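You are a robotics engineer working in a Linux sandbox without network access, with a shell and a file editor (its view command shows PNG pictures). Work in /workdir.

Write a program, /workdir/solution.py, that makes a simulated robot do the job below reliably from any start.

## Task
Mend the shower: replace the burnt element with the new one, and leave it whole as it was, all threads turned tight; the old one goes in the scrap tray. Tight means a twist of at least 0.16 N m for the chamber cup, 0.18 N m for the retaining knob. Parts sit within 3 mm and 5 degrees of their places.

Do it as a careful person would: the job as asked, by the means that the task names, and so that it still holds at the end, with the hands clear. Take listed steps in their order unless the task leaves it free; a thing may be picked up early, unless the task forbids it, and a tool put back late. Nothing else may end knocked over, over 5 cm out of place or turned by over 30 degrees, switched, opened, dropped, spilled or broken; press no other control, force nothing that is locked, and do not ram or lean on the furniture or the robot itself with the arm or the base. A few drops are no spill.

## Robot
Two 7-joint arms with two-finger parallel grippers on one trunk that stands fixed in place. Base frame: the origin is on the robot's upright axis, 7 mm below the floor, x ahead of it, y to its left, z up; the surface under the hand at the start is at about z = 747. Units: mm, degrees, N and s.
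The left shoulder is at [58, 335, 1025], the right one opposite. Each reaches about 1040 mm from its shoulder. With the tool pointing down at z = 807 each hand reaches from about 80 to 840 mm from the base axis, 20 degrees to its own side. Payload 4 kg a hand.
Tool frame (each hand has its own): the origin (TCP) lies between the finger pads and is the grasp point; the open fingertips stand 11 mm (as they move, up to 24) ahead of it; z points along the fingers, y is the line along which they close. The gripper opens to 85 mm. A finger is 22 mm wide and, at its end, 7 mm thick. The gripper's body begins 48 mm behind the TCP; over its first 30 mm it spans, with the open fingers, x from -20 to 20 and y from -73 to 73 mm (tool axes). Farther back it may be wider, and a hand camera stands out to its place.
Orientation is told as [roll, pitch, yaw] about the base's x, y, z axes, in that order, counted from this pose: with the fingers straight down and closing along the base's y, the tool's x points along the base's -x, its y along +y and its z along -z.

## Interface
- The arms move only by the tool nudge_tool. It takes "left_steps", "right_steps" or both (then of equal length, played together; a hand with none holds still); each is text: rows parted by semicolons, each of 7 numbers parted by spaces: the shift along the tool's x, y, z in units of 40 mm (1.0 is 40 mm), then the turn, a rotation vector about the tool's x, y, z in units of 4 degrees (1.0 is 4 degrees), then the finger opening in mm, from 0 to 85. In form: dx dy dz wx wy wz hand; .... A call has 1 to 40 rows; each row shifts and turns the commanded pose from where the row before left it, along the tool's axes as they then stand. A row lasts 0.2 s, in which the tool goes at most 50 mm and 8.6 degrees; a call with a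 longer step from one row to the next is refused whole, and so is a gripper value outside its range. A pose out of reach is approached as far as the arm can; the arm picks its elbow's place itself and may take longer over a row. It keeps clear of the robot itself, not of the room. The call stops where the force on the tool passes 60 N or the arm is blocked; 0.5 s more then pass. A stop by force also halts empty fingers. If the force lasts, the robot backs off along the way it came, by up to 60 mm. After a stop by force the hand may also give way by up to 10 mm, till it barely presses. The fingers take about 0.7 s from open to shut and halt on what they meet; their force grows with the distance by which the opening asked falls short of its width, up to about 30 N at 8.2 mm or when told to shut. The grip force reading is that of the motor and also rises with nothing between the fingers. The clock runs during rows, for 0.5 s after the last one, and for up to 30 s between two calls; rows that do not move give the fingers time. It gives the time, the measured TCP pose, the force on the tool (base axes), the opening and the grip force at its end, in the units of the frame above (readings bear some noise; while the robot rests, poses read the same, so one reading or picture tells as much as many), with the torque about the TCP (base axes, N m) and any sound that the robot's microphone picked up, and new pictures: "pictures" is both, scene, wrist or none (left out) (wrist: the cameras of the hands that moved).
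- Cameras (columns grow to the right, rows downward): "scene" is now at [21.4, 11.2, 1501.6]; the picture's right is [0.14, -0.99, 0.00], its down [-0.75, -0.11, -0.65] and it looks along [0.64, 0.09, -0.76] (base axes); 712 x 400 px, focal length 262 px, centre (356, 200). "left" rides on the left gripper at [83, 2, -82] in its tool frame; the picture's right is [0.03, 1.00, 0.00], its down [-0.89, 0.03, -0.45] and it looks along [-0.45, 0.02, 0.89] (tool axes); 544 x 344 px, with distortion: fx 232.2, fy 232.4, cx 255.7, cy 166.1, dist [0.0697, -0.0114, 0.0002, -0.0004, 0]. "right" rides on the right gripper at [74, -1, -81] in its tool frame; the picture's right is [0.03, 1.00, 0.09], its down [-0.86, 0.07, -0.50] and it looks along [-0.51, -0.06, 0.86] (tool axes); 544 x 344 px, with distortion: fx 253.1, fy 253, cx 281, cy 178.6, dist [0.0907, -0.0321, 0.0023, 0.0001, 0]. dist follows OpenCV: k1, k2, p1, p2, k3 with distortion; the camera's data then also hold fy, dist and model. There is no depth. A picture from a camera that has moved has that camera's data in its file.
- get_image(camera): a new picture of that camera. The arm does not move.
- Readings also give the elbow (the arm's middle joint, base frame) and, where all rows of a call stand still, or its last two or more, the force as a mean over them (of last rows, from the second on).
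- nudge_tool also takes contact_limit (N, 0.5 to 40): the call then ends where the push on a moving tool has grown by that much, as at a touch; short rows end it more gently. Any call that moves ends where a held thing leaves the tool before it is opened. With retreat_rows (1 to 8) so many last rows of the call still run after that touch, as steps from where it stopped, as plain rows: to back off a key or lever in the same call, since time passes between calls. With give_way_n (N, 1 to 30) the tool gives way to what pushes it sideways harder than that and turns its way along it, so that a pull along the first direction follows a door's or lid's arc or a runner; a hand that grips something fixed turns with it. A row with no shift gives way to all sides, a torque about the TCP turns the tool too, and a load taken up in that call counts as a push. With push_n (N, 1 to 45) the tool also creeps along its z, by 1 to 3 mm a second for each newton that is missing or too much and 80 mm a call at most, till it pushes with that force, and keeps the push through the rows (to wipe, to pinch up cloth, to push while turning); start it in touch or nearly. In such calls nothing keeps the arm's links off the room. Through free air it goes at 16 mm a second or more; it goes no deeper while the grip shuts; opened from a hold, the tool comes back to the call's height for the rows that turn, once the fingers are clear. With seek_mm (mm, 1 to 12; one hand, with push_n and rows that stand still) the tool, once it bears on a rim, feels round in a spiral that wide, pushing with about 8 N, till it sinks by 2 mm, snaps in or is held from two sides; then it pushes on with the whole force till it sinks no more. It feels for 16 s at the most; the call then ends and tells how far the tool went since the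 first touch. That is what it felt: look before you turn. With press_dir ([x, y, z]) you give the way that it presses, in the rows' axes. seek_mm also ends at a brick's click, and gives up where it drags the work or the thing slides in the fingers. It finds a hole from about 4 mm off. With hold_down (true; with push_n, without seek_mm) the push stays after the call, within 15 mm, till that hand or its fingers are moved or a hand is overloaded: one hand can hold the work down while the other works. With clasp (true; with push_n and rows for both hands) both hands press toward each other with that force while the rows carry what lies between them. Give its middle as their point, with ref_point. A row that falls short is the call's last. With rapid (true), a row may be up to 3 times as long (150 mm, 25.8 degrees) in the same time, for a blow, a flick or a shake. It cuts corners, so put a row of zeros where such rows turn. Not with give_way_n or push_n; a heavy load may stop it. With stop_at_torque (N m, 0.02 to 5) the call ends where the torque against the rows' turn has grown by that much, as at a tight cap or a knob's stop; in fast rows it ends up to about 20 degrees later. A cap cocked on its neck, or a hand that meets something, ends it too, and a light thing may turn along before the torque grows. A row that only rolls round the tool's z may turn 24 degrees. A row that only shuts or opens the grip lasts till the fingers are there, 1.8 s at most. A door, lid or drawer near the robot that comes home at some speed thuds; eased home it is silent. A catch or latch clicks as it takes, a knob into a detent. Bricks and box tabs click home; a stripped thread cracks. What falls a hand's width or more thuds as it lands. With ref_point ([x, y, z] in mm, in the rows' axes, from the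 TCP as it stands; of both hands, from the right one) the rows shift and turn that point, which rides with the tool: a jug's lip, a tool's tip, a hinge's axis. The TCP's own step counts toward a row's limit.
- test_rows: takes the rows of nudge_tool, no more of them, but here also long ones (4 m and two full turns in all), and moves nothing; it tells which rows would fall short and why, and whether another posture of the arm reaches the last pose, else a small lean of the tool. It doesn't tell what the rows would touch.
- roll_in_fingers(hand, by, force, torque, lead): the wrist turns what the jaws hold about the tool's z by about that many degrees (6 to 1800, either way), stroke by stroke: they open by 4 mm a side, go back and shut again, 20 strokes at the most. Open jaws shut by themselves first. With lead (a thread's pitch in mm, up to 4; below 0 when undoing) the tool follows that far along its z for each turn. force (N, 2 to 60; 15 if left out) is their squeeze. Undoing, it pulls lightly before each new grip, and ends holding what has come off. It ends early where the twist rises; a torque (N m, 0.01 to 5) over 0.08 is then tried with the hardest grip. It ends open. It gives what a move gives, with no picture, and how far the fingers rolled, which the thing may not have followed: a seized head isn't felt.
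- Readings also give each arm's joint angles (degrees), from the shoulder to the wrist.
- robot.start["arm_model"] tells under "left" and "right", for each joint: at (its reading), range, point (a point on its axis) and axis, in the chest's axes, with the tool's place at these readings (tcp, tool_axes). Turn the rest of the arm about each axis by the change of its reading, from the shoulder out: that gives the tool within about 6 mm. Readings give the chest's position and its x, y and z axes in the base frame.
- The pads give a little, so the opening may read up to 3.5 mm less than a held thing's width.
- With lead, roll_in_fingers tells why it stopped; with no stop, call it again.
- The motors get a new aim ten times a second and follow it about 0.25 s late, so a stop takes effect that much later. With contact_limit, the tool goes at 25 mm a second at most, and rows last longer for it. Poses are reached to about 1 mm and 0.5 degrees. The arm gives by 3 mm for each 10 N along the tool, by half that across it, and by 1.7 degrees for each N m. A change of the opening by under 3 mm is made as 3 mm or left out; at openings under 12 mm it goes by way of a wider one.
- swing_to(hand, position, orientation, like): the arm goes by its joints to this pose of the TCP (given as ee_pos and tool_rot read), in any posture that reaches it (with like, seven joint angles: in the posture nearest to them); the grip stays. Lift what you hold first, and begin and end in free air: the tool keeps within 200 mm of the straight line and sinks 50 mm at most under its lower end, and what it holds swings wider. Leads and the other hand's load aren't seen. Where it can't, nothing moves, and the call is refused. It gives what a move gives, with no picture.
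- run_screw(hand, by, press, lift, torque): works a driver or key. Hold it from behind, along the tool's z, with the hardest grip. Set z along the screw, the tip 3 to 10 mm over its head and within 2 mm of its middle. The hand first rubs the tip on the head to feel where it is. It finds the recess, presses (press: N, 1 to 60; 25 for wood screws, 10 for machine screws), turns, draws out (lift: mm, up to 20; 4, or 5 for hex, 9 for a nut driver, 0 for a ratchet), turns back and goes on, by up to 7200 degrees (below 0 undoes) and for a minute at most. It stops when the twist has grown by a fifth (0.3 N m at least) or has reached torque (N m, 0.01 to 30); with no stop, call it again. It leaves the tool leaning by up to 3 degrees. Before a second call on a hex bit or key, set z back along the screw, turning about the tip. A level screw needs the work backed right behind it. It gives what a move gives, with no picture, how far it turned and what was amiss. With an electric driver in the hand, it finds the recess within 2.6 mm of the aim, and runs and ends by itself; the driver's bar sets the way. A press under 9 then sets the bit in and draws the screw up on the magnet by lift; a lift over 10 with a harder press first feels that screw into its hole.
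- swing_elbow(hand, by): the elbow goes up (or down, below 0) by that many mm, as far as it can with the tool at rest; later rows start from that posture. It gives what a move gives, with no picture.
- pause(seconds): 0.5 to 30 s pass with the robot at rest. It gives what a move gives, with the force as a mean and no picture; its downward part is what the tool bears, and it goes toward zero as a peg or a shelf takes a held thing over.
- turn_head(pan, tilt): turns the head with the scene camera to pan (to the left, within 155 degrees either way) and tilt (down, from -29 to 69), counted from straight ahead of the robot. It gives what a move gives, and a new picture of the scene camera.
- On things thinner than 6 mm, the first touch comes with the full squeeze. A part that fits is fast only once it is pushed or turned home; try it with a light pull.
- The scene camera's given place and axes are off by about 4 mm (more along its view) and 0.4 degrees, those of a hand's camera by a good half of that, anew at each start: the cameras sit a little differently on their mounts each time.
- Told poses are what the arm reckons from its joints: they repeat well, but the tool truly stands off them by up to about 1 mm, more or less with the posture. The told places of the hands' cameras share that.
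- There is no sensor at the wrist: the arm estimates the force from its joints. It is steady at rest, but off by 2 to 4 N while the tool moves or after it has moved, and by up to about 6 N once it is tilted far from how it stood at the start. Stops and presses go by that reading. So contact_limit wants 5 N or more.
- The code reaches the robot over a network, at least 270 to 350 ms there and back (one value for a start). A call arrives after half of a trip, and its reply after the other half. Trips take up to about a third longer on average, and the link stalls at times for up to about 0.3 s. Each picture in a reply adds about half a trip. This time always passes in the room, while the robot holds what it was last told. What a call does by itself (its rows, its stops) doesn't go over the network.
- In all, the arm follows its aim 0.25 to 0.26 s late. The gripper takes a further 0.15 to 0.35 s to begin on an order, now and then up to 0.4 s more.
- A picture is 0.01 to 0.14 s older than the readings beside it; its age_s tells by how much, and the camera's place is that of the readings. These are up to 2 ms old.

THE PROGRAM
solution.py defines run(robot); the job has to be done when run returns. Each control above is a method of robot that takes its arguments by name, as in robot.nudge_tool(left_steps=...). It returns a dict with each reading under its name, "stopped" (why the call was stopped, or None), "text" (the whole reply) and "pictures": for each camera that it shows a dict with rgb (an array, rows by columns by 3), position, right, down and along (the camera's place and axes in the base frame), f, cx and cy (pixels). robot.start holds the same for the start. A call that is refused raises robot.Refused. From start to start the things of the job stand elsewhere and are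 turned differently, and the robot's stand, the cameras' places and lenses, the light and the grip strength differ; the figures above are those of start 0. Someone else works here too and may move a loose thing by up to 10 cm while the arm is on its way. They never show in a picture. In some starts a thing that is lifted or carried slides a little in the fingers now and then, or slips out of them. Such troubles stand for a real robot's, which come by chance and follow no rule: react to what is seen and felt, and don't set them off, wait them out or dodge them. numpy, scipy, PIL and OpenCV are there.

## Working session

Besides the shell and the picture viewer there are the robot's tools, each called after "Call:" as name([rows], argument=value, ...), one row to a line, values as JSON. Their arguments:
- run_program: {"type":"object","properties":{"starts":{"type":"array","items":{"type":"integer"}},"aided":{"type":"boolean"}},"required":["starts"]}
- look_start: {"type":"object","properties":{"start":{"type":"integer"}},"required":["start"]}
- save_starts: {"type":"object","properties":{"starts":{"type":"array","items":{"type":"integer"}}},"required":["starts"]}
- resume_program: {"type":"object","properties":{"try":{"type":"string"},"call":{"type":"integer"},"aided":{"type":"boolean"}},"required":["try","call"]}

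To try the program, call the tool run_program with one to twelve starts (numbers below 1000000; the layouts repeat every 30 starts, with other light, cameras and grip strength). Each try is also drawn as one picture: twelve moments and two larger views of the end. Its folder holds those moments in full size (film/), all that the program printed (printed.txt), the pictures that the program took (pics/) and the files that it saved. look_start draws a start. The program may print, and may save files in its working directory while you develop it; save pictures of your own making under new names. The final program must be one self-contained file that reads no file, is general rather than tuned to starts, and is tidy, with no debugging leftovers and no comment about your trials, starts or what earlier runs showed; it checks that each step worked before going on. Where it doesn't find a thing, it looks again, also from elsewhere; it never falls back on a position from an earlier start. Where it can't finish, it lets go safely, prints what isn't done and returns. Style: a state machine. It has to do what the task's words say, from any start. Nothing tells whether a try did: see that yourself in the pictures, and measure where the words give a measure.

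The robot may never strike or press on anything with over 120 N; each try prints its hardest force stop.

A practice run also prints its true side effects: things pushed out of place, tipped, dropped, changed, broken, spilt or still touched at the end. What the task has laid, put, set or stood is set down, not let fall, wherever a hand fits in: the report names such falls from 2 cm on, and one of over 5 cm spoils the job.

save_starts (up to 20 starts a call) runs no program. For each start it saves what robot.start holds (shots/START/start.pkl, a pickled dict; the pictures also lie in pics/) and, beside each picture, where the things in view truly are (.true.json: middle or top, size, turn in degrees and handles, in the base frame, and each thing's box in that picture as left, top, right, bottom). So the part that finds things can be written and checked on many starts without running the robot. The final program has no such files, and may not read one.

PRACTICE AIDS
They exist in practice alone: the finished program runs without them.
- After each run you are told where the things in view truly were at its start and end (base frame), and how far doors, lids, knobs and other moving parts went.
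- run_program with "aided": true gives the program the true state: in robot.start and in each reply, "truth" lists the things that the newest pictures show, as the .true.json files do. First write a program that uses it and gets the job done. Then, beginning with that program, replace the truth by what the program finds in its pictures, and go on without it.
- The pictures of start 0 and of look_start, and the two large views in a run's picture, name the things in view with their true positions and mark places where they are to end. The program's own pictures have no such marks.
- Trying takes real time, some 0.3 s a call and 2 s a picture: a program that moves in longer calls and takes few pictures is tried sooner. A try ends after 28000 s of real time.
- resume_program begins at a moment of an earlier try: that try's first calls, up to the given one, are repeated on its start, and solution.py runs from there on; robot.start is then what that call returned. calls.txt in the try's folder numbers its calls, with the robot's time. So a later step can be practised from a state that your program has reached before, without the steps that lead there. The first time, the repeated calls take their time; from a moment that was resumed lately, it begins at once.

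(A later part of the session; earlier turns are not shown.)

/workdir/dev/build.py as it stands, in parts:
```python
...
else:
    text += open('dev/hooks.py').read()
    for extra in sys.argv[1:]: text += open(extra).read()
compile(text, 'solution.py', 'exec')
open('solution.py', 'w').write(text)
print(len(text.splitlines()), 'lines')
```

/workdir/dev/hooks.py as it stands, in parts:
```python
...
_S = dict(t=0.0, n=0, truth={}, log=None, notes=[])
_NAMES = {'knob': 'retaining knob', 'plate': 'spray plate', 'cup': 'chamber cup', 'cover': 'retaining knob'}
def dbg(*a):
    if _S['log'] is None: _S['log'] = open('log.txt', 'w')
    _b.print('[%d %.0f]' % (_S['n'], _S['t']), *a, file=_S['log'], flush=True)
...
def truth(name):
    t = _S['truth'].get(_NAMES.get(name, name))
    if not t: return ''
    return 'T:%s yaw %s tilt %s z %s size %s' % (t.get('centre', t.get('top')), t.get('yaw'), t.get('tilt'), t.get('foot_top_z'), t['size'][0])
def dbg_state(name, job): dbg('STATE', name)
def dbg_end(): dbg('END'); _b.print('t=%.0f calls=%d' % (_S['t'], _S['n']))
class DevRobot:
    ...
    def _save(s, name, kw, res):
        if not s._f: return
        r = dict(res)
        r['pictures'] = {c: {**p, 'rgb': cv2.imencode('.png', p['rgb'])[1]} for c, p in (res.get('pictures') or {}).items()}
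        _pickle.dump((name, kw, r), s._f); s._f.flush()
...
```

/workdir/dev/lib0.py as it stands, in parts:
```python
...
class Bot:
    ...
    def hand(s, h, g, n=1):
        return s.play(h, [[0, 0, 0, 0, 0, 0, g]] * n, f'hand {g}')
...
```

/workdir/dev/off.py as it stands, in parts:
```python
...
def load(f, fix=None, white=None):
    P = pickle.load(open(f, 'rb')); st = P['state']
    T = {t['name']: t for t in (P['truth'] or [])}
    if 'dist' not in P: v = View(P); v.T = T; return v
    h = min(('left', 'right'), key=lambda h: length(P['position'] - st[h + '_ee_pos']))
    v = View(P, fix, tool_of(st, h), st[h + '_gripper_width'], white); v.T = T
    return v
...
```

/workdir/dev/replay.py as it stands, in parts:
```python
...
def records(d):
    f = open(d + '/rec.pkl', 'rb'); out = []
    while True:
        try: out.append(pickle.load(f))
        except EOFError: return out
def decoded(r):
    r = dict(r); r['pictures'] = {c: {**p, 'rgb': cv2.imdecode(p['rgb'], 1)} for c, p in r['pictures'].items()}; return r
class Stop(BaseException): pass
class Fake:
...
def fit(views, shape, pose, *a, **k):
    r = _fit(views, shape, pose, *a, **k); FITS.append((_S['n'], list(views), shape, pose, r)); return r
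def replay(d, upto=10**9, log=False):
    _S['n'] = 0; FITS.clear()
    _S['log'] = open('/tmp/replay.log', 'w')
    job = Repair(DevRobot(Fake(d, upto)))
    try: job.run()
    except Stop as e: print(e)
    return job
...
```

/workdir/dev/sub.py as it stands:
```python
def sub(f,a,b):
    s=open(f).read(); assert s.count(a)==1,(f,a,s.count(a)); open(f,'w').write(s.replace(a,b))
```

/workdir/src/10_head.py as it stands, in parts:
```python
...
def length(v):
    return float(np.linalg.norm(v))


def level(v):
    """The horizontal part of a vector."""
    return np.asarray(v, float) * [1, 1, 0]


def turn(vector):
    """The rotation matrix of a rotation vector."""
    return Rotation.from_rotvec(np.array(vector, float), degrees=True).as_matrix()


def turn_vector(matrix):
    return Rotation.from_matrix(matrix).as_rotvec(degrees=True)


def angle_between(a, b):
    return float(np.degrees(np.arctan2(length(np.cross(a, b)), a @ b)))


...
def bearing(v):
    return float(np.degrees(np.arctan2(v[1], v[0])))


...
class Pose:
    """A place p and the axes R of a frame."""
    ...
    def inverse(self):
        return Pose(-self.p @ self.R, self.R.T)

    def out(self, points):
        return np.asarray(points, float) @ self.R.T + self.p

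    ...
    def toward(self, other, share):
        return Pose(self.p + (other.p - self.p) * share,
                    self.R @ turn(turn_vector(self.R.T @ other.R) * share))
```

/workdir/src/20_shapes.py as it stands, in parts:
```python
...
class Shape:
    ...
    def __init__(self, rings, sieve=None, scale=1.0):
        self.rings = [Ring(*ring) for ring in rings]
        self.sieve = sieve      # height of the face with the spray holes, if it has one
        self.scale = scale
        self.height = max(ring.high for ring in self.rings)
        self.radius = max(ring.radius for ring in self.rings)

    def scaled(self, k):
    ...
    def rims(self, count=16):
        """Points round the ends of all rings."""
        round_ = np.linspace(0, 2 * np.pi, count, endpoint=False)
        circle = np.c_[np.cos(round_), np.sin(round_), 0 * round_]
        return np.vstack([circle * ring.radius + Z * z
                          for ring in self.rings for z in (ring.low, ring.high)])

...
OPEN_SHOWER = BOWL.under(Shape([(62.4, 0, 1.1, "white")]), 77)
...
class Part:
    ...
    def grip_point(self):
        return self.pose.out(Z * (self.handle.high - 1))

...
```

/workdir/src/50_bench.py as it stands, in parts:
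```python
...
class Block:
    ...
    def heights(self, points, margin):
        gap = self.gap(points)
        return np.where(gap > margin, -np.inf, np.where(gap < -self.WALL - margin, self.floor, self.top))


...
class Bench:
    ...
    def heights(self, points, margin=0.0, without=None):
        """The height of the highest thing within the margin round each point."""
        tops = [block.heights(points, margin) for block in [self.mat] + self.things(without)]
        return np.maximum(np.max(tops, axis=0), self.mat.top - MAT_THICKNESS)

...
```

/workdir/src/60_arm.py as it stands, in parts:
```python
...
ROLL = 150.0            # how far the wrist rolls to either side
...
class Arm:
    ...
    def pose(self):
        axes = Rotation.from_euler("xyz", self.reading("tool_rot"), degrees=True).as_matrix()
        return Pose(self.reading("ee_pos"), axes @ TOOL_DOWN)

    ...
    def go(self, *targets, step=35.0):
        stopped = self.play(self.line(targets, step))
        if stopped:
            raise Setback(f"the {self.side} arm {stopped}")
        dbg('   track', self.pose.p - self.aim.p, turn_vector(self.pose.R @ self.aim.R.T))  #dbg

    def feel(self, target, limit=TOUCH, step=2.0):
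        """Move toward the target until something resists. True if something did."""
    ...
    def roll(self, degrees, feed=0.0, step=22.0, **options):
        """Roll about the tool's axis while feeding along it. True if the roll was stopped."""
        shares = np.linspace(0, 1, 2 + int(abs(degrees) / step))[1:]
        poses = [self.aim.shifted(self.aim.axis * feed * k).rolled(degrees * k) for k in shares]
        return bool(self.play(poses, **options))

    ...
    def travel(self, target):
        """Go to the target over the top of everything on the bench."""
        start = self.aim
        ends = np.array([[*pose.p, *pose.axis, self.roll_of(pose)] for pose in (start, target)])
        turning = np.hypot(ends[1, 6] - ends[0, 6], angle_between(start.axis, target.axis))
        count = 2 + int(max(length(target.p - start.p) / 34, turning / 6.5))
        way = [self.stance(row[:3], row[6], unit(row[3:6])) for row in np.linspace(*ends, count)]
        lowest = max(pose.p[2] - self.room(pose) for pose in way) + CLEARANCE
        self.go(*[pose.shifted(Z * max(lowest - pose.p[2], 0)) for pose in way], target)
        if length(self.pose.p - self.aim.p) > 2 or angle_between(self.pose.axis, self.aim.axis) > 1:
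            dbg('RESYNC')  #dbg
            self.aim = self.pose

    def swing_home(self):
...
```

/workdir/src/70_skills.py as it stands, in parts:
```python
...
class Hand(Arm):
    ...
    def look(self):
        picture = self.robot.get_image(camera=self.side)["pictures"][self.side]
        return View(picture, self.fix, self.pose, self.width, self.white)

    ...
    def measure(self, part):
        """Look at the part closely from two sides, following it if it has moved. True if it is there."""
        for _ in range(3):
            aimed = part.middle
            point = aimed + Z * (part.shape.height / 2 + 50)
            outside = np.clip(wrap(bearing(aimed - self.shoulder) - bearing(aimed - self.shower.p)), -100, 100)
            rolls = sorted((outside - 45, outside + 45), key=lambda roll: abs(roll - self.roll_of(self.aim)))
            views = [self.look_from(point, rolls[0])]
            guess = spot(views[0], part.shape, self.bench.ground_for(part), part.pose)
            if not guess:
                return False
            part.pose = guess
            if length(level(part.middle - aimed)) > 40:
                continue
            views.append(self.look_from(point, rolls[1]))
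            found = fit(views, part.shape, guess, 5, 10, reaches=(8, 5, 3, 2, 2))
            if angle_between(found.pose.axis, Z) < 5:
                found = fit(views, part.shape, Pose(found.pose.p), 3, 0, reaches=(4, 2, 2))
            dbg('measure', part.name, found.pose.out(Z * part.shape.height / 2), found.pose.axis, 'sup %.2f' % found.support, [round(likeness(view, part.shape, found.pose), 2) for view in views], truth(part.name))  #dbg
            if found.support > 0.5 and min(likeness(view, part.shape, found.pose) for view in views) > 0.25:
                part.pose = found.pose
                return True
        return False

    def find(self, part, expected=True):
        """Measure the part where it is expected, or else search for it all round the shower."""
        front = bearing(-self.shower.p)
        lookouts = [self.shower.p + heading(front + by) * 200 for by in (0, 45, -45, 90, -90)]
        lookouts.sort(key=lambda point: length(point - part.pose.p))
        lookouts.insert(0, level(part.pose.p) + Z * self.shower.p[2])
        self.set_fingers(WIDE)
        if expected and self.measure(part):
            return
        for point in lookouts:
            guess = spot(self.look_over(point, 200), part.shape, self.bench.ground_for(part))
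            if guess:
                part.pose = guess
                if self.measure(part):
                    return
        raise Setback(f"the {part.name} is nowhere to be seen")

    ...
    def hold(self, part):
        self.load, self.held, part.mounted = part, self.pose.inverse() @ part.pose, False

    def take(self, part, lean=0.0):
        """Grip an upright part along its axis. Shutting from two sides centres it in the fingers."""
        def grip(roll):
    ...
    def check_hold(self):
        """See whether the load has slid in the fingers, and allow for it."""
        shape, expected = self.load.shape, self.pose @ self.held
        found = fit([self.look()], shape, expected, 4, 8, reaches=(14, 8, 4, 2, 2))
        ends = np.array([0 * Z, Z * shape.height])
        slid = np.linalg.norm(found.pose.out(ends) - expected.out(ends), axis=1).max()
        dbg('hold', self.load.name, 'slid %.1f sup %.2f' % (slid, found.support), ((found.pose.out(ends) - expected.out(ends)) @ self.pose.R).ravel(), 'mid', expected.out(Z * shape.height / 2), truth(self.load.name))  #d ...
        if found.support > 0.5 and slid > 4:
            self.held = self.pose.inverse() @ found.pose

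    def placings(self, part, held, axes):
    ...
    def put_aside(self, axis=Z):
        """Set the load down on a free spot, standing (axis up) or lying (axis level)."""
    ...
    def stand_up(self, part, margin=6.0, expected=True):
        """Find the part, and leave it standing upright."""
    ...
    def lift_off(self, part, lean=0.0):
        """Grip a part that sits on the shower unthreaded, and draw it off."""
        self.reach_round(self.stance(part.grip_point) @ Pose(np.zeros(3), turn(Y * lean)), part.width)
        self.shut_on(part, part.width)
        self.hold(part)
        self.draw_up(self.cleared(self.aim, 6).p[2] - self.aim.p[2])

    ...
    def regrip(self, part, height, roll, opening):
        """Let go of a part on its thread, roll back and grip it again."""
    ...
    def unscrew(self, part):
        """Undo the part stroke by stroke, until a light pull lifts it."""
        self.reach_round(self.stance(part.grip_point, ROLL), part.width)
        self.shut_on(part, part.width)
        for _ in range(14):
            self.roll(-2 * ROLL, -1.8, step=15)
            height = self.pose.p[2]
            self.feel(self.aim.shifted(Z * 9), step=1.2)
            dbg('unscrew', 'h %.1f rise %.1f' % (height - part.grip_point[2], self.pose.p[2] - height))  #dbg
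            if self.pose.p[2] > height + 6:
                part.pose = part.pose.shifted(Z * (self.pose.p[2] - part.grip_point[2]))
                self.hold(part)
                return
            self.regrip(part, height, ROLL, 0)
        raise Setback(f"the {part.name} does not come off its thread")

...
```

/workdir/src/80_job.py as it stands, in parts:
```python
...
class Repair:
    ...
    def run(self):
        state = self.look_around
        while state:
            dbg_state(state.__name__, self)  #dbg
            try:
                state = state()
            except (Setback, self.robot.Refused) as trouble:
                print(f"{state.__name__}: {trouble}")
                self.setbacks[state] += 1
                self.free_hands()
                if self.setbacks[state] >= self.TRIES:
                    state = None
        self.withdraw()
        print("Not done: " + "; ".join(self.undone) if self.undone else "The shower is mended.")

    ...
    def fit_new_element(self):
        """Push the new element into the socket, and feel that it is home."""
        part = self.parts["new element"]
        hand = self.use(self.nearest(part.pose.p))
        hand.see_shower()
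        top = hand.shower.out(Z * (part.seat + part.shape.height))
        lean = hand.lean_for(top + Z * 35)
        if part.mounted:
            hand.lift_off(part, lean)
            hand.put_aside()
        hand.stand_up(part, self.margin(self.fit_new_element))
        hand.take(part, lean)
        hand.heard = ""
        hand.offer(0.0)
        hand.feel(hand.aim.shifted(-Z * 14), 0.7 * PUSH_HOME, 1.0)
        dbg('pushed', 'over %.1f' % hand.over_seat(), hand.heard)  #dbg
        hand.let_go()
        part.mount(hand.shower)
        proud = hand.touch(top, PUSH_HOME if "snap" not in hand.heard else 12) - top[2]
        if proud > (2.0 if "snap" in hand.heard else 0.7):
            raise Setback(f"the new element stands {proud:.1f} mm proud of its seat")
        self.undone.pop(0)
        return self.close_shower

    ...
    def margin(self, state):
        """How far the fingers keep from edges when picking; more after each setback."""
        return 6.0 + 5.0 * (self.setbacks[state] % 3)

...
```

View /workdir/pics/m.png

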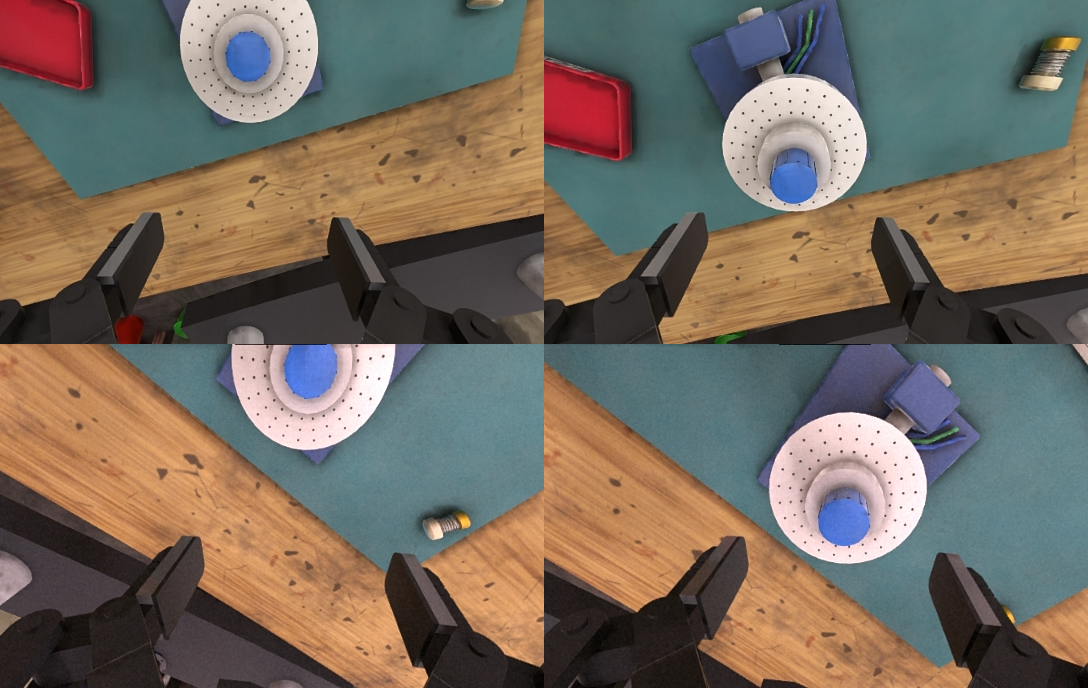

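```bash
cd /workdir && ls -la runs/018_start0 | head -20; ls runs/018_start0/pics | head -20 | tr '\n' ' '; head -c 1500 runs/018_start0/calls.txt; echo; cat runs/018_start0/pics/007_left.json | head -c 900
```

```text
total 1808
drwxr-xr-x  4 agent agent    4096 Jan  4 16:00 .
drwxr-xr-x 40 agent agent    4096 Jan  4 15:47 ..
-rw-r--r--  1 agent agent    5784 Jan  1  1970 calls.txt
drwxr-xr-x  2 agent agent    4096 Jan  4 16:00 film
-rw-r--r--  1 agent agent 1693005 Jan  1  1970 film.png
-rw-r--r--  1 agent agent   48138 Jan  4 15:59 log.txt
drwxr-xr-x  2 agent agent    4096 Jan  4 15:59 pics
-rw-r--r--  1 agent agent     355 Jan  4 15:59 printed.txt
-rw-r--r--  1 agent agent   73286 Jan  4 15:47 solution.py
000_left.json 000_left.png 000_right.json 000_right.png 000_scene.json 000_scene.png 005_scene.json 005_scene.png 007_left.json 007_left.png 010_left.json 010_left.png 012_left.json 012_left.png 015_left.json 015_left.png 025_right.json 025_right.png 028_right.json 028_right.png 1 8.2 s swing_to
2 16.4 s swing_to
3 17.9 s turn_head
4 22.3 s nudge_tool
5 22.7 s get_image
6 24.7 s nudge_tool
7 25.0 s get_image
8 28.2 s nudge_tool
9 28.6 s get_image
10 33.8 s nudge_tool
11 34.2 s get_image
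12 36.6 s nudge_tool
13 38.1 s nudge_tool
14 41.9 s nudge_tool
15 43.2 s nudge_tool
16 45.0 s nudge_tool
17 50.3 s nudge_tool
18 54.5 s nudge_tool
19 54.9 s get_image
20 57.0 s nudge_tool
21 57.4 s get_image
22 60.4 s nudge_tool
23 60.8 s get_image
24 66.0 s nudge_tool
25 66.3 s get_image
26 68.8 s nudge_tool
27 70.3 s nudge_tool
28 75.0 s nudge_tool
29 76.0 s nudge_tool
30 78.1 s nudge_tool
31 79.8 s nudge_tool
32 84.9 s nudge_tool
33 85.3 s get_image
34 88.8 s nudge_tool
35 89.1 s get_image
36 93.6 s nudge_tool
37 93.9 s get_image
38 95.9 s nudge_tool
39 104.8 s nudge_tool
40 106.8 s nudge_tool
41 109.9 s nudge_tool
42 112.1 s nudge_tool
43 116.8 s nudge_tool
44 117.2 s get_image
45 118.4 s nudge_tool
46 121.2 s nudge_tool
47 122.6 s nudge_tool
48 124.0 s nudge_tool
49 125.7 s nudge_tool
50 131.8 s nudge_tool
51 132.1 s get_image
52 136.6 s nudge_tool
53 137.1 s get_image
54 143.1 s nudge_tool
55 147.3 s nudge_tool
56 147.7 s get_image
57 151.3 s nudge_tool
58 151.6 s get_image
59 153.5 s nudge_tool
60 157.0 s nudge_tool
61 160.1 s nudge_tool
62 161.8 s nudge_tool
63 167.5 s nudge_tool
64 169.6 s nudge_tool
65 170.7 s nudge_tool
66 172.1 s nudge_tool
67 177.8 s nudge_tool
68 178.9 s nudge_tool
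69 180.9 s nudge_tool
70 186.6 s nudge_tool
71 188.6 s nudge_tool
72 189.
{"position": [715.7, 10.3, 1098.0], "right": [-0.4061, -0.9138, -0.002], "down": [-0.8169, 0.362, 0.449], "along": [-0.4096, 0.184, -0.8936], "f": 232.2, "cx": 255.7, "cy": 166.1, "fy": 232.4, "dist": [0.0697, -0.0114, 0.0002, -0.0004, 0], "model": "radial", "age_s": 0.043}
```

```bash
cd /workdir && ls -l --time-style=full-iso runs/018_start4/log.txt runs/018_start0/log.txt runs/018_start0/solution.py runs/018_start4/solution.py; python3 - <<'E'
import glob,re,cv2,numpy as np
def pics(d):
    fs=sorted(f for f in glob.glob(d+'/pics/*.png') if '000_' not in f)
    ns=[int(l.split()[0]) for l in open(d+'/calls.txt') if 'get_image' in l or 'turn_head' in l]
    return dict(zip(ns,fs))
P=pics('runs/018_start0')
ims=[cv2.imread(P[n]) for n in (44,51,53,108,110,125,156,177,203)]
cv2.imwrite('pics/m.png',np.vstack([np.hstack(ims[i:i+3]) for i in (0,3,6)]))
E
```

```text
-rw-r--r-- 1 agent agent 48138 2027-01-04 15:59:39.927130735 +0000 runs/018_start0/log.txt
-rw-r--r-- 1 agent agent 73286 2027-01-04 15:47:29.163678504 +0000 runs/018_start0/solution.py
-rw-r--r-- 1 agent agent 54823 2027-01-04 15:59:51.508088092 +0000 runs/018_start4/log.txt
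-rw-r--r-- 1 agent agent 73286 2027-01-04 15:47:29.513613916 +0000 runs/018_start4/solution.py
```

View /workdir/pics/m.png

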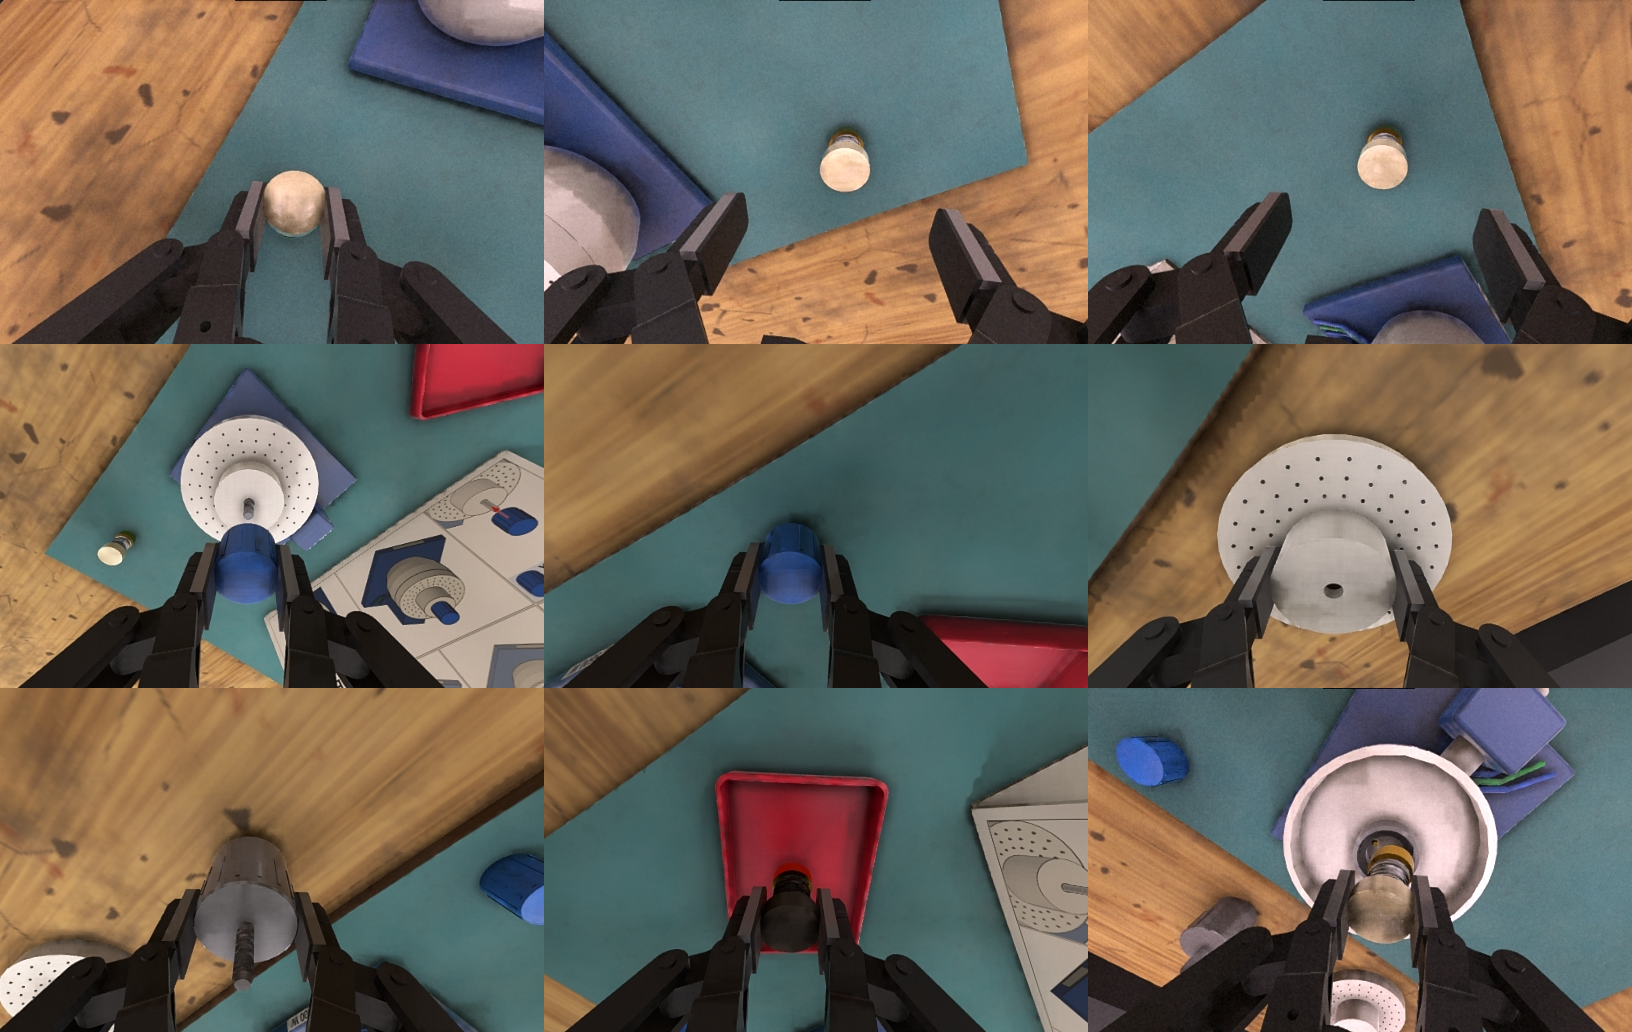

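```bash
cd /workdir && awk '/  \. nudge/{h=$5; n=$6; if($0~/CONTACT|TORQUE/) printf("%s:STOP ",h)} /track/{s=$0; sub(/.*track /,"",s); sub(/\] \[.*/,"]",s); gsub(/ +/," ",s); printf("%s%s%s ",h,n,s)} /RESYNC/{printf("RESYNC ")}' runs/018_start4/log.txt | head -c 4500; echo; dev/l 018_start4 | grep -v -e see_shower -e shows -e RESYNC| sed -n '11,58p' | cut -c1-220
```

```text
l18[ 0.2 -0.13 -0.14] l4[-0.11 0.43 0.1 ] l3[ 0.11 -0.03 -0.11] l:STOP l1[ 0.21 0.37 -0.61] l21[ 0.3 0.7 -0.1] r15[ 0.44 0.06 -0.64] r4[ 0.69 0.06 -1.26] r3[ 0.63 -0.23 -1.05] r:STOP r1[ 0.23 -0.63 -0.35] r23[0.1 0.04 0.68] r11[ 0.6 -0.35 0.43] r16[0.9 0.15 1.1 ] r7[0.01 0.45 0.33] r6[ 0.16 0.04 -0.28] r1[ 0.56 0.54 -0.08] r:STOP r3[ 0.36 -0.06 0. ] r9[ 0.68 -0.16 -0.28] r16[ 0.38 0.34 -0.18] r11[ 0.38 0.11 -0.5 ] r15[ 0.78 0.01 -0.38] r2[0.68 0.57 0.42] r:STOP r3[0.38 0.37 0. ] r13[0.64 0.58 0.64] r16[ 0.24 0.38 -0.16] r19[ 0.94 -0.91 -0.68] r38[ 1.31 0.15 -0.18] r:STOP r1[0.61 0.15 0. ] r1[0.71 0.55 0. ] r:STOP r1[0.61 0.15 0. ] r1[0.61 0.15 0.1 ] r:STOP r1[ 0.51 -0.05 -0.1 ] r1[0.91 0.65 0.1 ] r:STOP r1[0.71 0.15 0. ] r1[1.11 0.25 0. ] r:STOP r1[0.61 0.15 0. ] r1[1.11 0.45 0.2 ] r:STOP r1[0.51 0.05 0. ] r1[ 1.21 0.45 -0.1 ] r:STOP r1[ 0.81 0.15 -0.1 ] r1[0.71 0.45 0.5 ] r14[ 0. -0.56 2.32] RESYNC r1[ 0.2 -0.76 -0.28] r:STOP r3[ 0.4 -0.46 0.5 ] r27[-0.89 -0.75 -0.58] r15[-0.56 -0.36 -0.02] r14[ 0.67 -1.09 1.31] r1[ 0.17 -1.09 1.21] r:STOP r3[ 0.37 -0.69 0.7 ] r17[ 0.34 -0.16 -0.98] r38[0.24 0.3 0.8 ] r:STOP r1[-0.36 0.2 0. ] r1[-0.16 0.1 0. ] r:STOP r1[-0.26 -0.4 0. ] r1[0.44 0.4 0. ] r14[1.49 0.47 0.57] r1[1.29 0.37 1.17] r:STOP r3[ 1.79 -0.03 0. ] r12[-0.16 0.1 0.12] r15[ 2.4 -1.9 0.2] RESYNC l18[1.61 0.26 0.61] l15[1.52 1.02 1.32] RESYNC l12[0.77 0.03 0.98] l28[0.56 0.35 1.2 ] l1[ 0.36 -0.35 0.8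 ] l:STOP l3[-0.24 0.35 -0.4 ] l29[-0.32 -0.12 -0.12] l15[ 0.1 0.4 -0.6] r28[ 0.18 0.53 -0.08] r9[ 0.06 -0.71 0.77] r16[0.26 0.29 0.17] r11[ 0.2 -0.06 0.22] r1[ 0.62 -0.62 0.13] r11[0.5 0.18 0.88] r4[ 0.38 -0.65 -0.21] r2[ 0.58 -0.65 0.68] r:STOP r2[ 1.24 -0.96 -0.12] r:STOP r2[ 0.97 -0.87 -0.12] r:STOP r2[-0.17 -0.49 -0.02] r:STOP r2[ 0.55 -0.44 0.18] r:STOP r2[ 0.78 -0.56 0.38] r:STOP r2[ 0.65 -0.19 0.28] r:STOP r2[ 0.88 -0.83 -0.02] r:STOP r2[-0.11 -0.52 1.58] r:STOP r3[ 0.09 -1.12 0.4 ] r4[ 0.28 -0.75 0.44] r3[ 0.18 -0.55 -0.46] r15[-0.12 -1.45 -0.88] r15[ 0.38 -0.35 0.04] r3[-0.52 -0.95 0.04] r15[ 0.25 -0.17 -0.18] r15[-0.22 -1.25 0.34] r3[ 0.18 -0.35 0.04] r15[-0.15 -0.58 0.12] r15[ 0.08 -0.65 0.04] r3[-0.12 -0.45 0.44] r15[ 0.88 -0.83 0.22] r15[ 0.18 -1.15 -0.36] r3[ 0.38 -0.65 0.74] r16[ 0.7 -1.5 2.1] RESYNC 
[37 91] measure new element [ 592.35 -166.93  762.34] [0.2  0.98 0.05] sup 0.79 [0.52, 0.53] T:[593.0, -166.0, 762.0] yaw -102.0 tilt 86 z [746.0, 778.0] size 28.0
[37 91] turn_up width 28 tool axis [ 0.07  0.33 -0.94] x [-0.19 -0.92 -0.34] goal [0.2  0.98 0.  ] [  8.  48.   0.  91. -31.  38. -86.]
[41 100] shut new element w-width -0.4 off [19.41  0.42 10.43]
[43 102] hold new element slid 1.3 sup 0.77 [-1.14  0.21 -0.54 -0.72  0.06  0.75] mid [ 607.92 -261.24  776.8 ] T:[609.0, -261.0, 777.0] yaw -35.0 tilt 89 z [762.0, 792.0] size 28.0
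[45 106] set_down new element dz 1.0
[52 118] measure new element [ 609.11 -260.04  761.84] [-0.01  0.97  0.23] sup 0.68 [0.61, 0.53] T:[611.0, -262.0, 762.0] yaw -20.0 tilt 86 z [744.0, 780.0] size 28.0
[52 118] turn_up width 28 tool axis [ 0.01 -0.57 -0.82] x [ 0.01 -0.82  0.57] goal [0. 0. 1.] [  26.   60.    0.   69.   33.   71. -132.]
[56 128] shut new element w-width -0.8 off [ 8.58  0.7  28.99]
[58 132] hold new element slid 9.5 sup 0.74 [ 1.66 -0.17  2.68 -3.86  0.86  8.58] mid [ 608.66 -261.27  784.72] T:[610.0, -262.0, 783.0] yaw -77.0 tilt 10 z [758.0, 808.0] size 28.0
[60 136] set_down new element dz 0.7
[67 149] measure new element [ 607.34 -265.59  771.45] [ 0.11 -0.12  0.99] sup 0.72 [0.32, 0.3] T:[610.0, -267.0, 771.0] yaw -76.0 tilt 0 z [749.0, 794.0] size 28.0
[67 149] STATE open_shower
[75 174] shut knob w-width -0.4 off [ 0.44  0.17 13.1 ]
[77 182] unscrew h 1.3 rise 0.0
[84 200] unscrew h 1.8 rise 0.0
[91 218] unscrew h 2.3 rise -0.1
[98 237] unscrew h 2.9 rise 0.0
[105 254] unscrew h 3.6 rise 0.0
[112 273] unscrew h 4.0 rise 0.0
[119 291] unscrew h 4.6 rise -0.1
[126 309] unscrew h 5.9 rise 10.1
[128 313] came along 3.0 [-0.17 -0.84 -1.46]
[130 317] hold knob slid 3.8 sup 1.02 [-3.18 -0.53  0.18 -3.71 -0.94  0.19] mid [467.82  38.16 767.92] T:[469.0, 39.0, 771.0] yaw 160.0 tilt 0 z [758.0, 785.0] size 31.0
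[132 322] set_down knob dz -3.1
[134 325] STATE open_shower
[142 346] shut plate w-width -0.5 off [ 0.16  0.06 18.63]
[145 355] hold plate slid 1.4 sup 1.00 [-1.14 -0.26 -0.51 -1.23 -0.34 -0.51] mid [ 448.55 -102.33  772.77] T:[448.0, -102.0, 774.0] yaw -89.0 tilt 0 z [754.0, 793.0] size 121.0
[147 359] set_down plate dz -1.0
[149 362] STATE open_shower
[157 385] shut cup w-width 0.4 off [-0.52  0.18 12.82]
[159 393] unscrew h 4.1 rise 0.0
[166 411] unscrew h 6.1 rise 0.0
[173 430] unscrew h 8.1 rise 8.8
[176 438] hold cup slid 3.0 sup 0.82 [ 0.   -0.32  2.44 -1.59 -0.68  2.46] mid [ 689.35 -320.8   802.09] T:[690.0, -321.0, 801.0] yaw 61.0 tilt 0 z [762.0, 840.0] size 49.0
[178 442] set_down cup dz 1.6
[180 445] STATE open_shower
[184 452] STATE scrap_burnt_element
[193 475] shut burnt element w-width -0.4 off [-0.69  0.04 21.59]
[196 480] tray [774.76 148.02 765.92] [46.56 63.44] True T:[775.0, 147.0, 760.0] yaw 91.0 tilt 0 z [749.0, 771.0] size 126.0
[198 488] hold burnt element slid 3.7 sup 0.86 [-2.14 -0.14  2.98 -1.61 -0.32  3.01] mid [778.14 147.65 790.47] T:[778.0, 147.0, 791.0] yaw 145.0 tilt 8 z [766.0, 816.0] size 28.0
[200 492] set_down burnt element dz 1.6
[202 495] STATE check_tray
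[204 501] tray [774.88 148.02 765.92] [46.82 63.3 ] True T:[775.0, 147.0, 760.0] yaw 91.0 tilt 0 z [749.0, 771.0] size 126.0
[204 501] STATE fit_new_element
[214 526] measure new element [ 608.91 -265.46  771.71] [ 0.04 -0.09  0.99] sup 0.81 [0.41, 0.4] T:[610.0, -267.0, 771.0] yaw -76.0 tilt 0 z [749.0, 794.0] size 28.0
[218 536] shut new element w-width -0.8 off [-0.31  0.59 21.74]
[222 542] shut new element w-width -0.0 off [-0.43 -0.64 21.48]
[224 545] hold new element slid 9.4 sup 0.73 [-8.22  2.3   3.85 -3.96 -0.81  4.14] mid [649.24 -60.95 857.32] T:[650.0, -62.0, 857.0] yaw -58.0 tilt 6 z [833.0, 881.0] size 28.0
```

```bash
cd /workdir && python3 - <<'E'
exec(open('dev/sub.py').read())
# tracking
sub('src/60_arm.py','''        if length(self.pose.p - self.aim.p) > 2 or angle_between(self.pose.axis, self.aim.axis) > 1:
            dbg('RESYNC')  #dbg
            self.aim = self.pose
''','')
sub('src/60_arm.py','''turn_vector(self.pose.R @ self.aim.R.T))  #dbg
''','''turn_vector(self.pose.R @ self.aim.R.T))  #dbg
        self.aim = self.aim.toward(self.pose, 0.2)      # works off a lasting offset, move by move
''')
# rest prior
sub('src/70_skills.py','''            if angle_between(found.pose.axis, Z) < 5:
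                found = fit(views, part.shape, Pose(found.pose.p), 3, 0, reaches=(4, 2, 2))
''','''            dbg('   free fit', found.pose.out(Z * part.shape.height / 2), found.pose.axis, 'sup %.2f' % found.support)  #dbg
            found = self.settled(views, part, found)
''')
sub('src/70_skills.py','''    def find(self, part, expected=True):''','''    def settled(self, views, part, found):
        """The fit again, with the part standing or lying flat, if it nearly does so."""
        axis, middle = found.pose.axis, found.pose.out(Z * part.shape.height / 2)
        flat = np.ptp(self.bench.heights(found.pose.out(part.shape.rims() * [0.3, 0.3, 1]), 0, part)) == 0
        lying = turn(Z * bearing(axis)) @ turn(Y * (90 - part.shape.taper))
        for axes, tilt in [(np.eye(3), 0), (turn(Y * 180), 0)] + [(lying, (10, 0))] * int(flat):
            if angle_between(axis, axes[:, 2]) < 16:
                rest = Pose(middle - axes[:, 2] * part.shape.height / 2, axes)
                return fit(views, part.shape, rest, 3, tilt, reaches=(5, 3, 2, 2))
        return found

    def find(self, part, expected=True):''')
sub('src/20_shapes.py','''        self.radius = max(ring.radius for ring in self.rings)
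''','''        widest = max(self.rings)
        self.radius = widest.radius
        self.taper = bearing([widest.low, widest.radius - self.rings[0].radius])    # its slope when lying
''')
# unscrew height
sub('src/70_skills.py','''        for _ in range(14):
            self.roll(-2 * ROLL, -1.8, step=15)''','''        for stroke in range(1, 15):
            self.roll(-2 * ROLL, -1.8, step=15)''')
sub('src/70_skills.py','''            self.regrip(part, height, ROLL, 0)
''','''            self.regrip(part, min(height, part.grip_point[2] + 2 + stroke * part.pitch * ROLL / 180), ROLL, 0)
''')
# hold check: data gathering
sub('src/70_skills.py','''self.pose.inverse() @ part.pose, False
''','''self.pose.inverse() @ part.pose, False
        self.first_sight = self.look()
        dbg('base', part.name, truth_in(self, part))  #dbg
''')
sub('src/70_skills.py','''        if found.support > 0.5 and slid > 4:
            self.held = self.pose.inverse() @ found.pose
''','')
sub('src/70_skills.py',"""'mid', expected.out(Z * shape.height / 2), truth(self.load.name))""","""truth_in(self, self.load))""")
sub('src/80_job.py','''        if part.mounted:
            hand.lift_off(part, lean)
            hand.put_aside()
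        hand.stand_up(part, self.margin(self.fit_new_element))
''','''        hand.stand_up(part, self.margin(self.fit_new_element))
        if length(level(part.middle - top)) < OPEN_SHOWER.radius:
            hand.lift_off(part, lean)
            hand.put_aside()
            hand.stand_up(part)
''')
sub('dev/hooks.py',"""{**p, 'rgb': cv2.imencode('.png', p['rgb'])[1]}""","""{**p, 'rgb': None}""")
sub('dev/hooks.py',"""        r = dict(res)
""","""        r = dict(res); r['text'] = ''; kw = {}
        if not res.get('pictures'): r.pop('truth', None)
""")
sub('dev/hooks.py',"""def dbg_state(name, job): dbg('STATE', name)
""","""def truth_in(hand, part):
    t = _S['truth'].get(_NAMES.get(part.name, part.name))
    if not t: return 'T:none'
    mid = part.pose.out(Z * ((part.handle.low + part.handle.high) / 2 if part.name == 'cover' else part.shape.height / 2))
    return 'T: off(tool) %s tilt %s/%.0f' % ((np.array(t['centre']) - mid) @ hand.pose.R, t['tilt'], angle_between(part.pose.axis, Z))
def dbg_state(name, job):
    dbg('STATE', name)
    if job.robot._f:
        class P(_pickle.Pickler):
            def persistent_id(s, o):
                if o is job.robot: return 'robot'
                if isinstance(o, type) and globals().get(o.__name__) is o: return o.__name__
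                if isinstance(o, View): return 'none'
        with open('state_%d.pkl' % _S['n'], 'wb') as f: P(f).dump((name, {k: v for k, v in job.__dict__.items() if k != 'setbacks'}))
""")
sub('src/80_job.py','''        state = self.look_around
''','''        state = self.look_around
        state = dbg_resume(self) or state  #dbg
''')
open('dev/hooks.py','a').write('''
_RESUME = None
def dbg_resume(job):
    if not _RESUME: return None
    import base64, io
    class U(_pickle.Unpickler):
        def persistent_load(s, n): return job.robot if n == 'robot' else None if n == 'none' else globals()[n]
    name, d = U(io.BytesIO(base64.b64decode(_RESUME))).load()
    for old, new in zip(job.hands, d['hands']): new.__dict__.update({k: v for k, v in old.__dict__.items() if k not in new.__dict__})
    job.__dict__.update(d)
    return getattr(job, name)
''')
sub('dev/build.py',"""    for extra in sys.argv[1:]: text += open(extra).read()
""","""    for extra in sys.argv[1:]:
        if extra.endswith('.pkl'):
            import base64; text += '_RESUME = %r\\n' % base64.b64encode(open(extra, 'rb').read())
        else: text += open(extra).read()
""")
sub('dev/replay.py',"""        except EOFError: return out
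def decoded(r):
    r = dict(r); r['pictures'] = {c: {**p, 'rgb': cv2.imdecode(p['rgb'], 1)} for c, p in r['pictures'].items()}; return r
""","""        except EOFError: break
    fs = iter(sorted((f for f in glob.glob(d + '/pics/*.png') if '/000_' not in f), key=lambda f: int(os.path.basename(f).split('_')[0])))
    for i, (n, k, r) in enumerate(out):
        for c, p in r['pictures'].items(): p['rgb'] = next(fs) if i else d + '/pics/000_%s.png' % c
    return out
def decoded(r):
    r = dict(r); r['pictures'] = {c: {**p, 'rgb': cv2.imread(p['rgb'])[..., ::-1]} for c, p in r['pictures'].items()}; return r
""")
E
python3 dev/build.py
```

```text
1586 lines
```

Call:
run_program(starts=[1,2,4,6], aided=true)

```text
start 1: the program ran to its end; ended at 486 s after 204 calls; force stops 0; side effects: none; picture: runs/019_start1/film.png
truly, at the start (base frame, mm): spray plate middle [681.0, -55.0, 852.0], turned -110.0 degrees; new element middle [642.0, -158.0, 760.0], turned -162.0 degrees; retaining knob middle [681.0, -55.0, 889.0], turned -110.0 degrees; scrap tray top [803.0, 196.0, 750.0], turned 70.0 degrees
truly, at the end (base frame, mm): spray plate middle [681.0, -54.0, 852.0], turned 159.0 degrees; retaining knob middle [681.0, -54.0, 889.0], turned 154.0 degrees; burnt element middle [801.0, 196.0, 775.0], turned -36.0 degrees; scrap tray top [803.0, 196.0, 750.0], turned 70.0 degrees
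The cover took a twist of 0.47 N m.
The shower is mended.
t=486 calls=204

start 2: the program ran to its end; ended at 848 s after 360 calls; force stops 0; side effects: none; picture: runs/019_start2/film.png
truly, at the start (base frame, mm): spray plate middle [623.0, 41.0, 851.0], turned -104.0 degrees; new element middle [595.0, -211.0, 765.0], turned -62.0 degrees; retaining knob middle [623.0, 41.0, 885.0], turned -104.0 degrees; scrap tray top [737.0, 239.0, 755.0], turned 84.0 degrees
truly, at the end (base frame, mm): spray plate middle [403.0, -100.0, 760.0], turned -126.0 degrees; new element middle [623.0, 41.0, 838.0], turned 143.0 degrees; chamber cup middle [423.0, 100.0, 780.0], turned 69.0 degrees; retaining knob middle [562.0, 242.0, 766.0], turned 152.0 degrees; burnt element middle [736.0, 239.0, 779.0], turned 136.0 degrees; scrap tray top [737.0, 239.0, 755.0], turned 84.0 degrees
fit_new_element: the right arm stopped in row 3 (right hand): the held thing left the tool; the commanded pose is now the measured one
fit_new_element: the part does not come off the shower with a light pull
fit_new_element: the part does not come off the shower with a light pull
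fit_new_element: the part does not come off the shower with a light pull
fit_new_element: the left arm stopped in row 3 (left hand): the held thing left the tool; the commanded pose is now the measured one
Not done: fit the new element; leave the shower closed and tight
t=847 calls=360

start 4: the program ran to its end; ended at 1493 s after 678 calls; force stops 0; side effects: none; picture: runs/019_start4/film.png
truly, at the start (base frame, mm): spray plate middle [649.0, -61.0, 845.0], turned -94.0 degrees; new element middle [593.0, -166.0, 762.0], turned -102.0 degrees; retaining knob middle [649.0, -61.0, 878.0], turned -94.0 degrees; scrap tray top [775.0, 147.0, 753.0], turned 91.0 degrees; clamped shower body middle [669.0, -63.0, 787.0], turned -94.0 degrees
truly, at the end (base frame, mm): spray plate middle [428.0, -122.0, 756.0], turned -91.0 degrees; new element middle [642.0, -62.0, 832.0], turned -116.0 degrees; chamber cup middle [610.0, -281.0, 787.0], turned 146.0 degrees; retaining knob middle [469.0, 39.0, 751.0], turned 160.0 degrees; burnt element middle [781.0, 147.0, 775.0], turned 143.0 degrees; scrap tray top [775.0, 147.0, 753.0], turned 91.0 degrees
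fit_new_element: the right arm stopped in row 3 (right hand): the held thing left the tool; the commanded pose is now the measured one
fit_new_element: the part does not come off the shower with a light pull
The cup took a twist of 0.81 N m.
close_shower: the right arm stopped in row 3 (right hand): the arm was blocked; the commanded pose is now the measured one
The cup took a twist of 0.69 N m.
close_shower: the right arm fell short of its aim
freeing the right hand: the right arm fell short of its aim
The cup took a twist of 0.56 N m.
close_shower: the right arm fell short of its aim
freeing the right hand: the right arm fell short of its aim
close_shower: the cup does not find its way in
close_shower: the cup does not find its way in
Not done: leave the shower closed and tight
t=1492 calls=678

start 6: the program ran to its end; ended at 702 s after 310 calls; force stops 0; side effects: none; picture: runs/019_start6/film.png
truly, at the start (base frame, mm): spray plate middle [694.0, -49.0, 846.0], turned -67.0 degrees; new element middle [575.0, -214.0, 753.0], turned -170.0 degrees; retaining knob middle [694.0, -49.0, 879.0], turned -67.0 degrees; scrap tray top [765.0, 205.0, 756.0], turned 58.0 degrees; clamped shower body middle [712.0, -41.0, 789.0], turned -67.0 degrees
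truly, at the end (base frame, mm): spray plate middle [494.0, -170.0, 760.0], turned -62.0 degrees; new element middle [694.0, -49.0, 834.0], turned 180.0 degrees; chamber cup middle [475.0, 111.0, 778.0], turned 135.0 degrees; retaining knob middle [495.0, 9.0, 754.0], turned -110.0 degrees; burnt element middle [765.0, 205.0, 778.0], turned -97.0 degrees; scrap tray top [766.0, 205.0, 756.0], turned 58.0 degrees
stand_new_element: the new element lies where it can't be gripped
fit_new_element: the right arm stopped in row 3 (right hand): the held thing left the tool; the commanded pose is now the measured one
fit_new_element: the part does not come off the shower with a light pull
fit_new_element: the part does not come off the shower with a light pull
fit_new_element: the part does not come off the shower with a light pull
fit_new_element: the part does not come off the shower with a light pull
Not done: fit the new element; leave the shower closed and tight
t=702 calls=310
```

```bash
cd /workdir; ls runs/019_start2 | tr '\n' ' '; for s in 1 2 4 6; do echo == $s; dev/l 019_start$s | grep -e offer -e pushed -e PRINT -e 'touch' -e screw -e twist | grep -v unscrew | cut -c1-130 | head -32; done
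```

```text
calls.txt film film.png log.txt pics printed.txt solution.py == 1
[16 46] touch height-top -3.87
[30 77] touch height-top 2.23
[139 339] offer new element over 0.6 foot off [-0.1   0.73  0.  ] 
[140 343] pushed over 0.3 
[147 357] touch height-top 0.30
[170 406] offer cover over 6.9 foot off [0.01 0.19 0.  ] snap
[172 414] screw False z 4.5 roll 150 -0.03 [0.1 1.3 0.2]
[178 432] screw False z 2.3 roll 150 0.1 [-0.3  1.2 -3.8]
[184 448] screw True z 2.0 roll -10 -0.19 [ 3.1  2.  -2.4]
[190 458] twist 0.18 (0.00)
[191 459] twist 0.20 (0.00)
[192 460] twist 0.47 (0.00)
[192 460] PRINT The cover took a twist of 0.47 N m.
[199 474] touch height-top -0.11
[204 486] PRINT The shower is mended.
== 2
[16 45] touch height-top -3.04
[30 76] touch height-top 1.68
[234 580] offer new element over 0.1 foot off [ 0.6  -0.45  0.  ] 
[235 584] pushed over -1.2 snap
[239 591] PRINT fit_new_element: the right arm stopped in row 3 (right hand): the held thing left the tool; the commanded pose is 
[257 633] PRINT fit_new_element: the part does not come off the shower with a light pull
[274 672] PRINT fit_new_element: the part does not come off the shower with a light pull
[291 709] PRINT fit_new_element: the part does not come off the shower with a light pull
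[352 830] offer new element over 1.4 foot off [ 0.16 -0.37  0.  ] 
[353 834] pushed over -0.0 snap
[357 840] PRINT fit_new_element: the left arm stopped in row 3 (left hand): the held thing left the tool; the commanded pose is no
[360 847] PRINT Not done: fit the new element; leave the shower closed and tight
== 4
[16 45] touch height-top -3.53
[30 76] touch height-top 2.05
[234 554] offer new element over 0.8 foot off [0.5  0.05 0.  ] 
[235 558] pushed over -0.6 snap
[239 564] PRINT fit_new_element: the right arm stopped in row 3 (right hand): the held thing left the tool; the commanded pose is 
[262 607] PRINT fit_new_element: the part does not come off the shower with a light pull
[304 686] offer new element over 0.7 foot off [-0.3   0.12  0.  ] 
[305 690] pushed over -0.3 snap
[312 704] touch height-top -0.06
[335 753] offer cup over 5.3 foot off [-0.52 -0.17  0.  ] snap
[337 761] screw False z 2.9 roll 150 0.09 [ 2.7  2.3 -2.1]
[343 778] screw False z 1.4 roll 150 0.03 [ 1.3 -0.8 -0.4]
[349 793] screw True z 0.8 roll 16 -0.21 [2.3 1.9 0.2]
[355 803] twist 0.14 (0.08)
[356 804] twist 0.27 (0.08)
[357 805] twist 0.12 (0.08)
[358 806] twist 0.81 (0.08)
[358 806] PRINT The cup took a twist of 0.81 N m.
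[362 812] PRINT close_shower: the right arm stopped in row 3 (right hand): the arm was blocked; the commanded pose is now the meas
[415 940] offer cup over 5.4 foot off [-0.6  -0.42  0.  ] snap
[417 947] screw False z 3.4 roll 150 0.03 [ 0.1 -0.5 -1.9]
[423 965] screw False z 2.0 roll 150 0.08 [ 0.5 -0.7  1.2]
[429 980] screw True z 1.8 roll 11 -0.3 [ 2.8  0.2 -0.8]
[435 990] twist 0.35 (0.05)
[436 991] twist 0.27 (0.05)
[437 992] twist 0.08 (0.05)
[438 993] twist 0.69 (0.05)
[438 993] PRINT The cup took a twist of 0.69 N m.
[442 1000] PRINT close_shower: the right arm fell short of its aim
[444 1003] PRINT freeing the right hand: the right arm fell short of its aim
[495 1127] offer cup over 10.2 foot off [0.57 0.12 0.  ] snap
[497 1130] offer cup over 10.4 foot off [-0.73  1.12  0.  ] snap
== 6
[16 45] touch height-top 1.05
[30 77] touch height-top -2.63
[37 93] PRINT stand_new_element: the new element lies where it can't be gripped
[234 552] offer new element over 0.3 foot off [0.48 0.25 0.  ] 
[235 556] pushed over -1.1 snap
[239 562] PRINT fit_new_element: the right arm stopped in row 3 (right hand): the held thing left the tool; the commanded pose is 
[256 598] PRINT fit_new_element: the part does not come off the shower with a light pull
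[273 633] PRINT fit_new_element: the part does not come off the shower with a light pull
[290 663] PRINT fit_new_element: the part does not come off the shower with a light pull
[307 695] PRINT fit_new_element: the part does not come off the shower with a light pull
[310 702] PRINT Not done: fit the new element; leave the shower closed and tight
```

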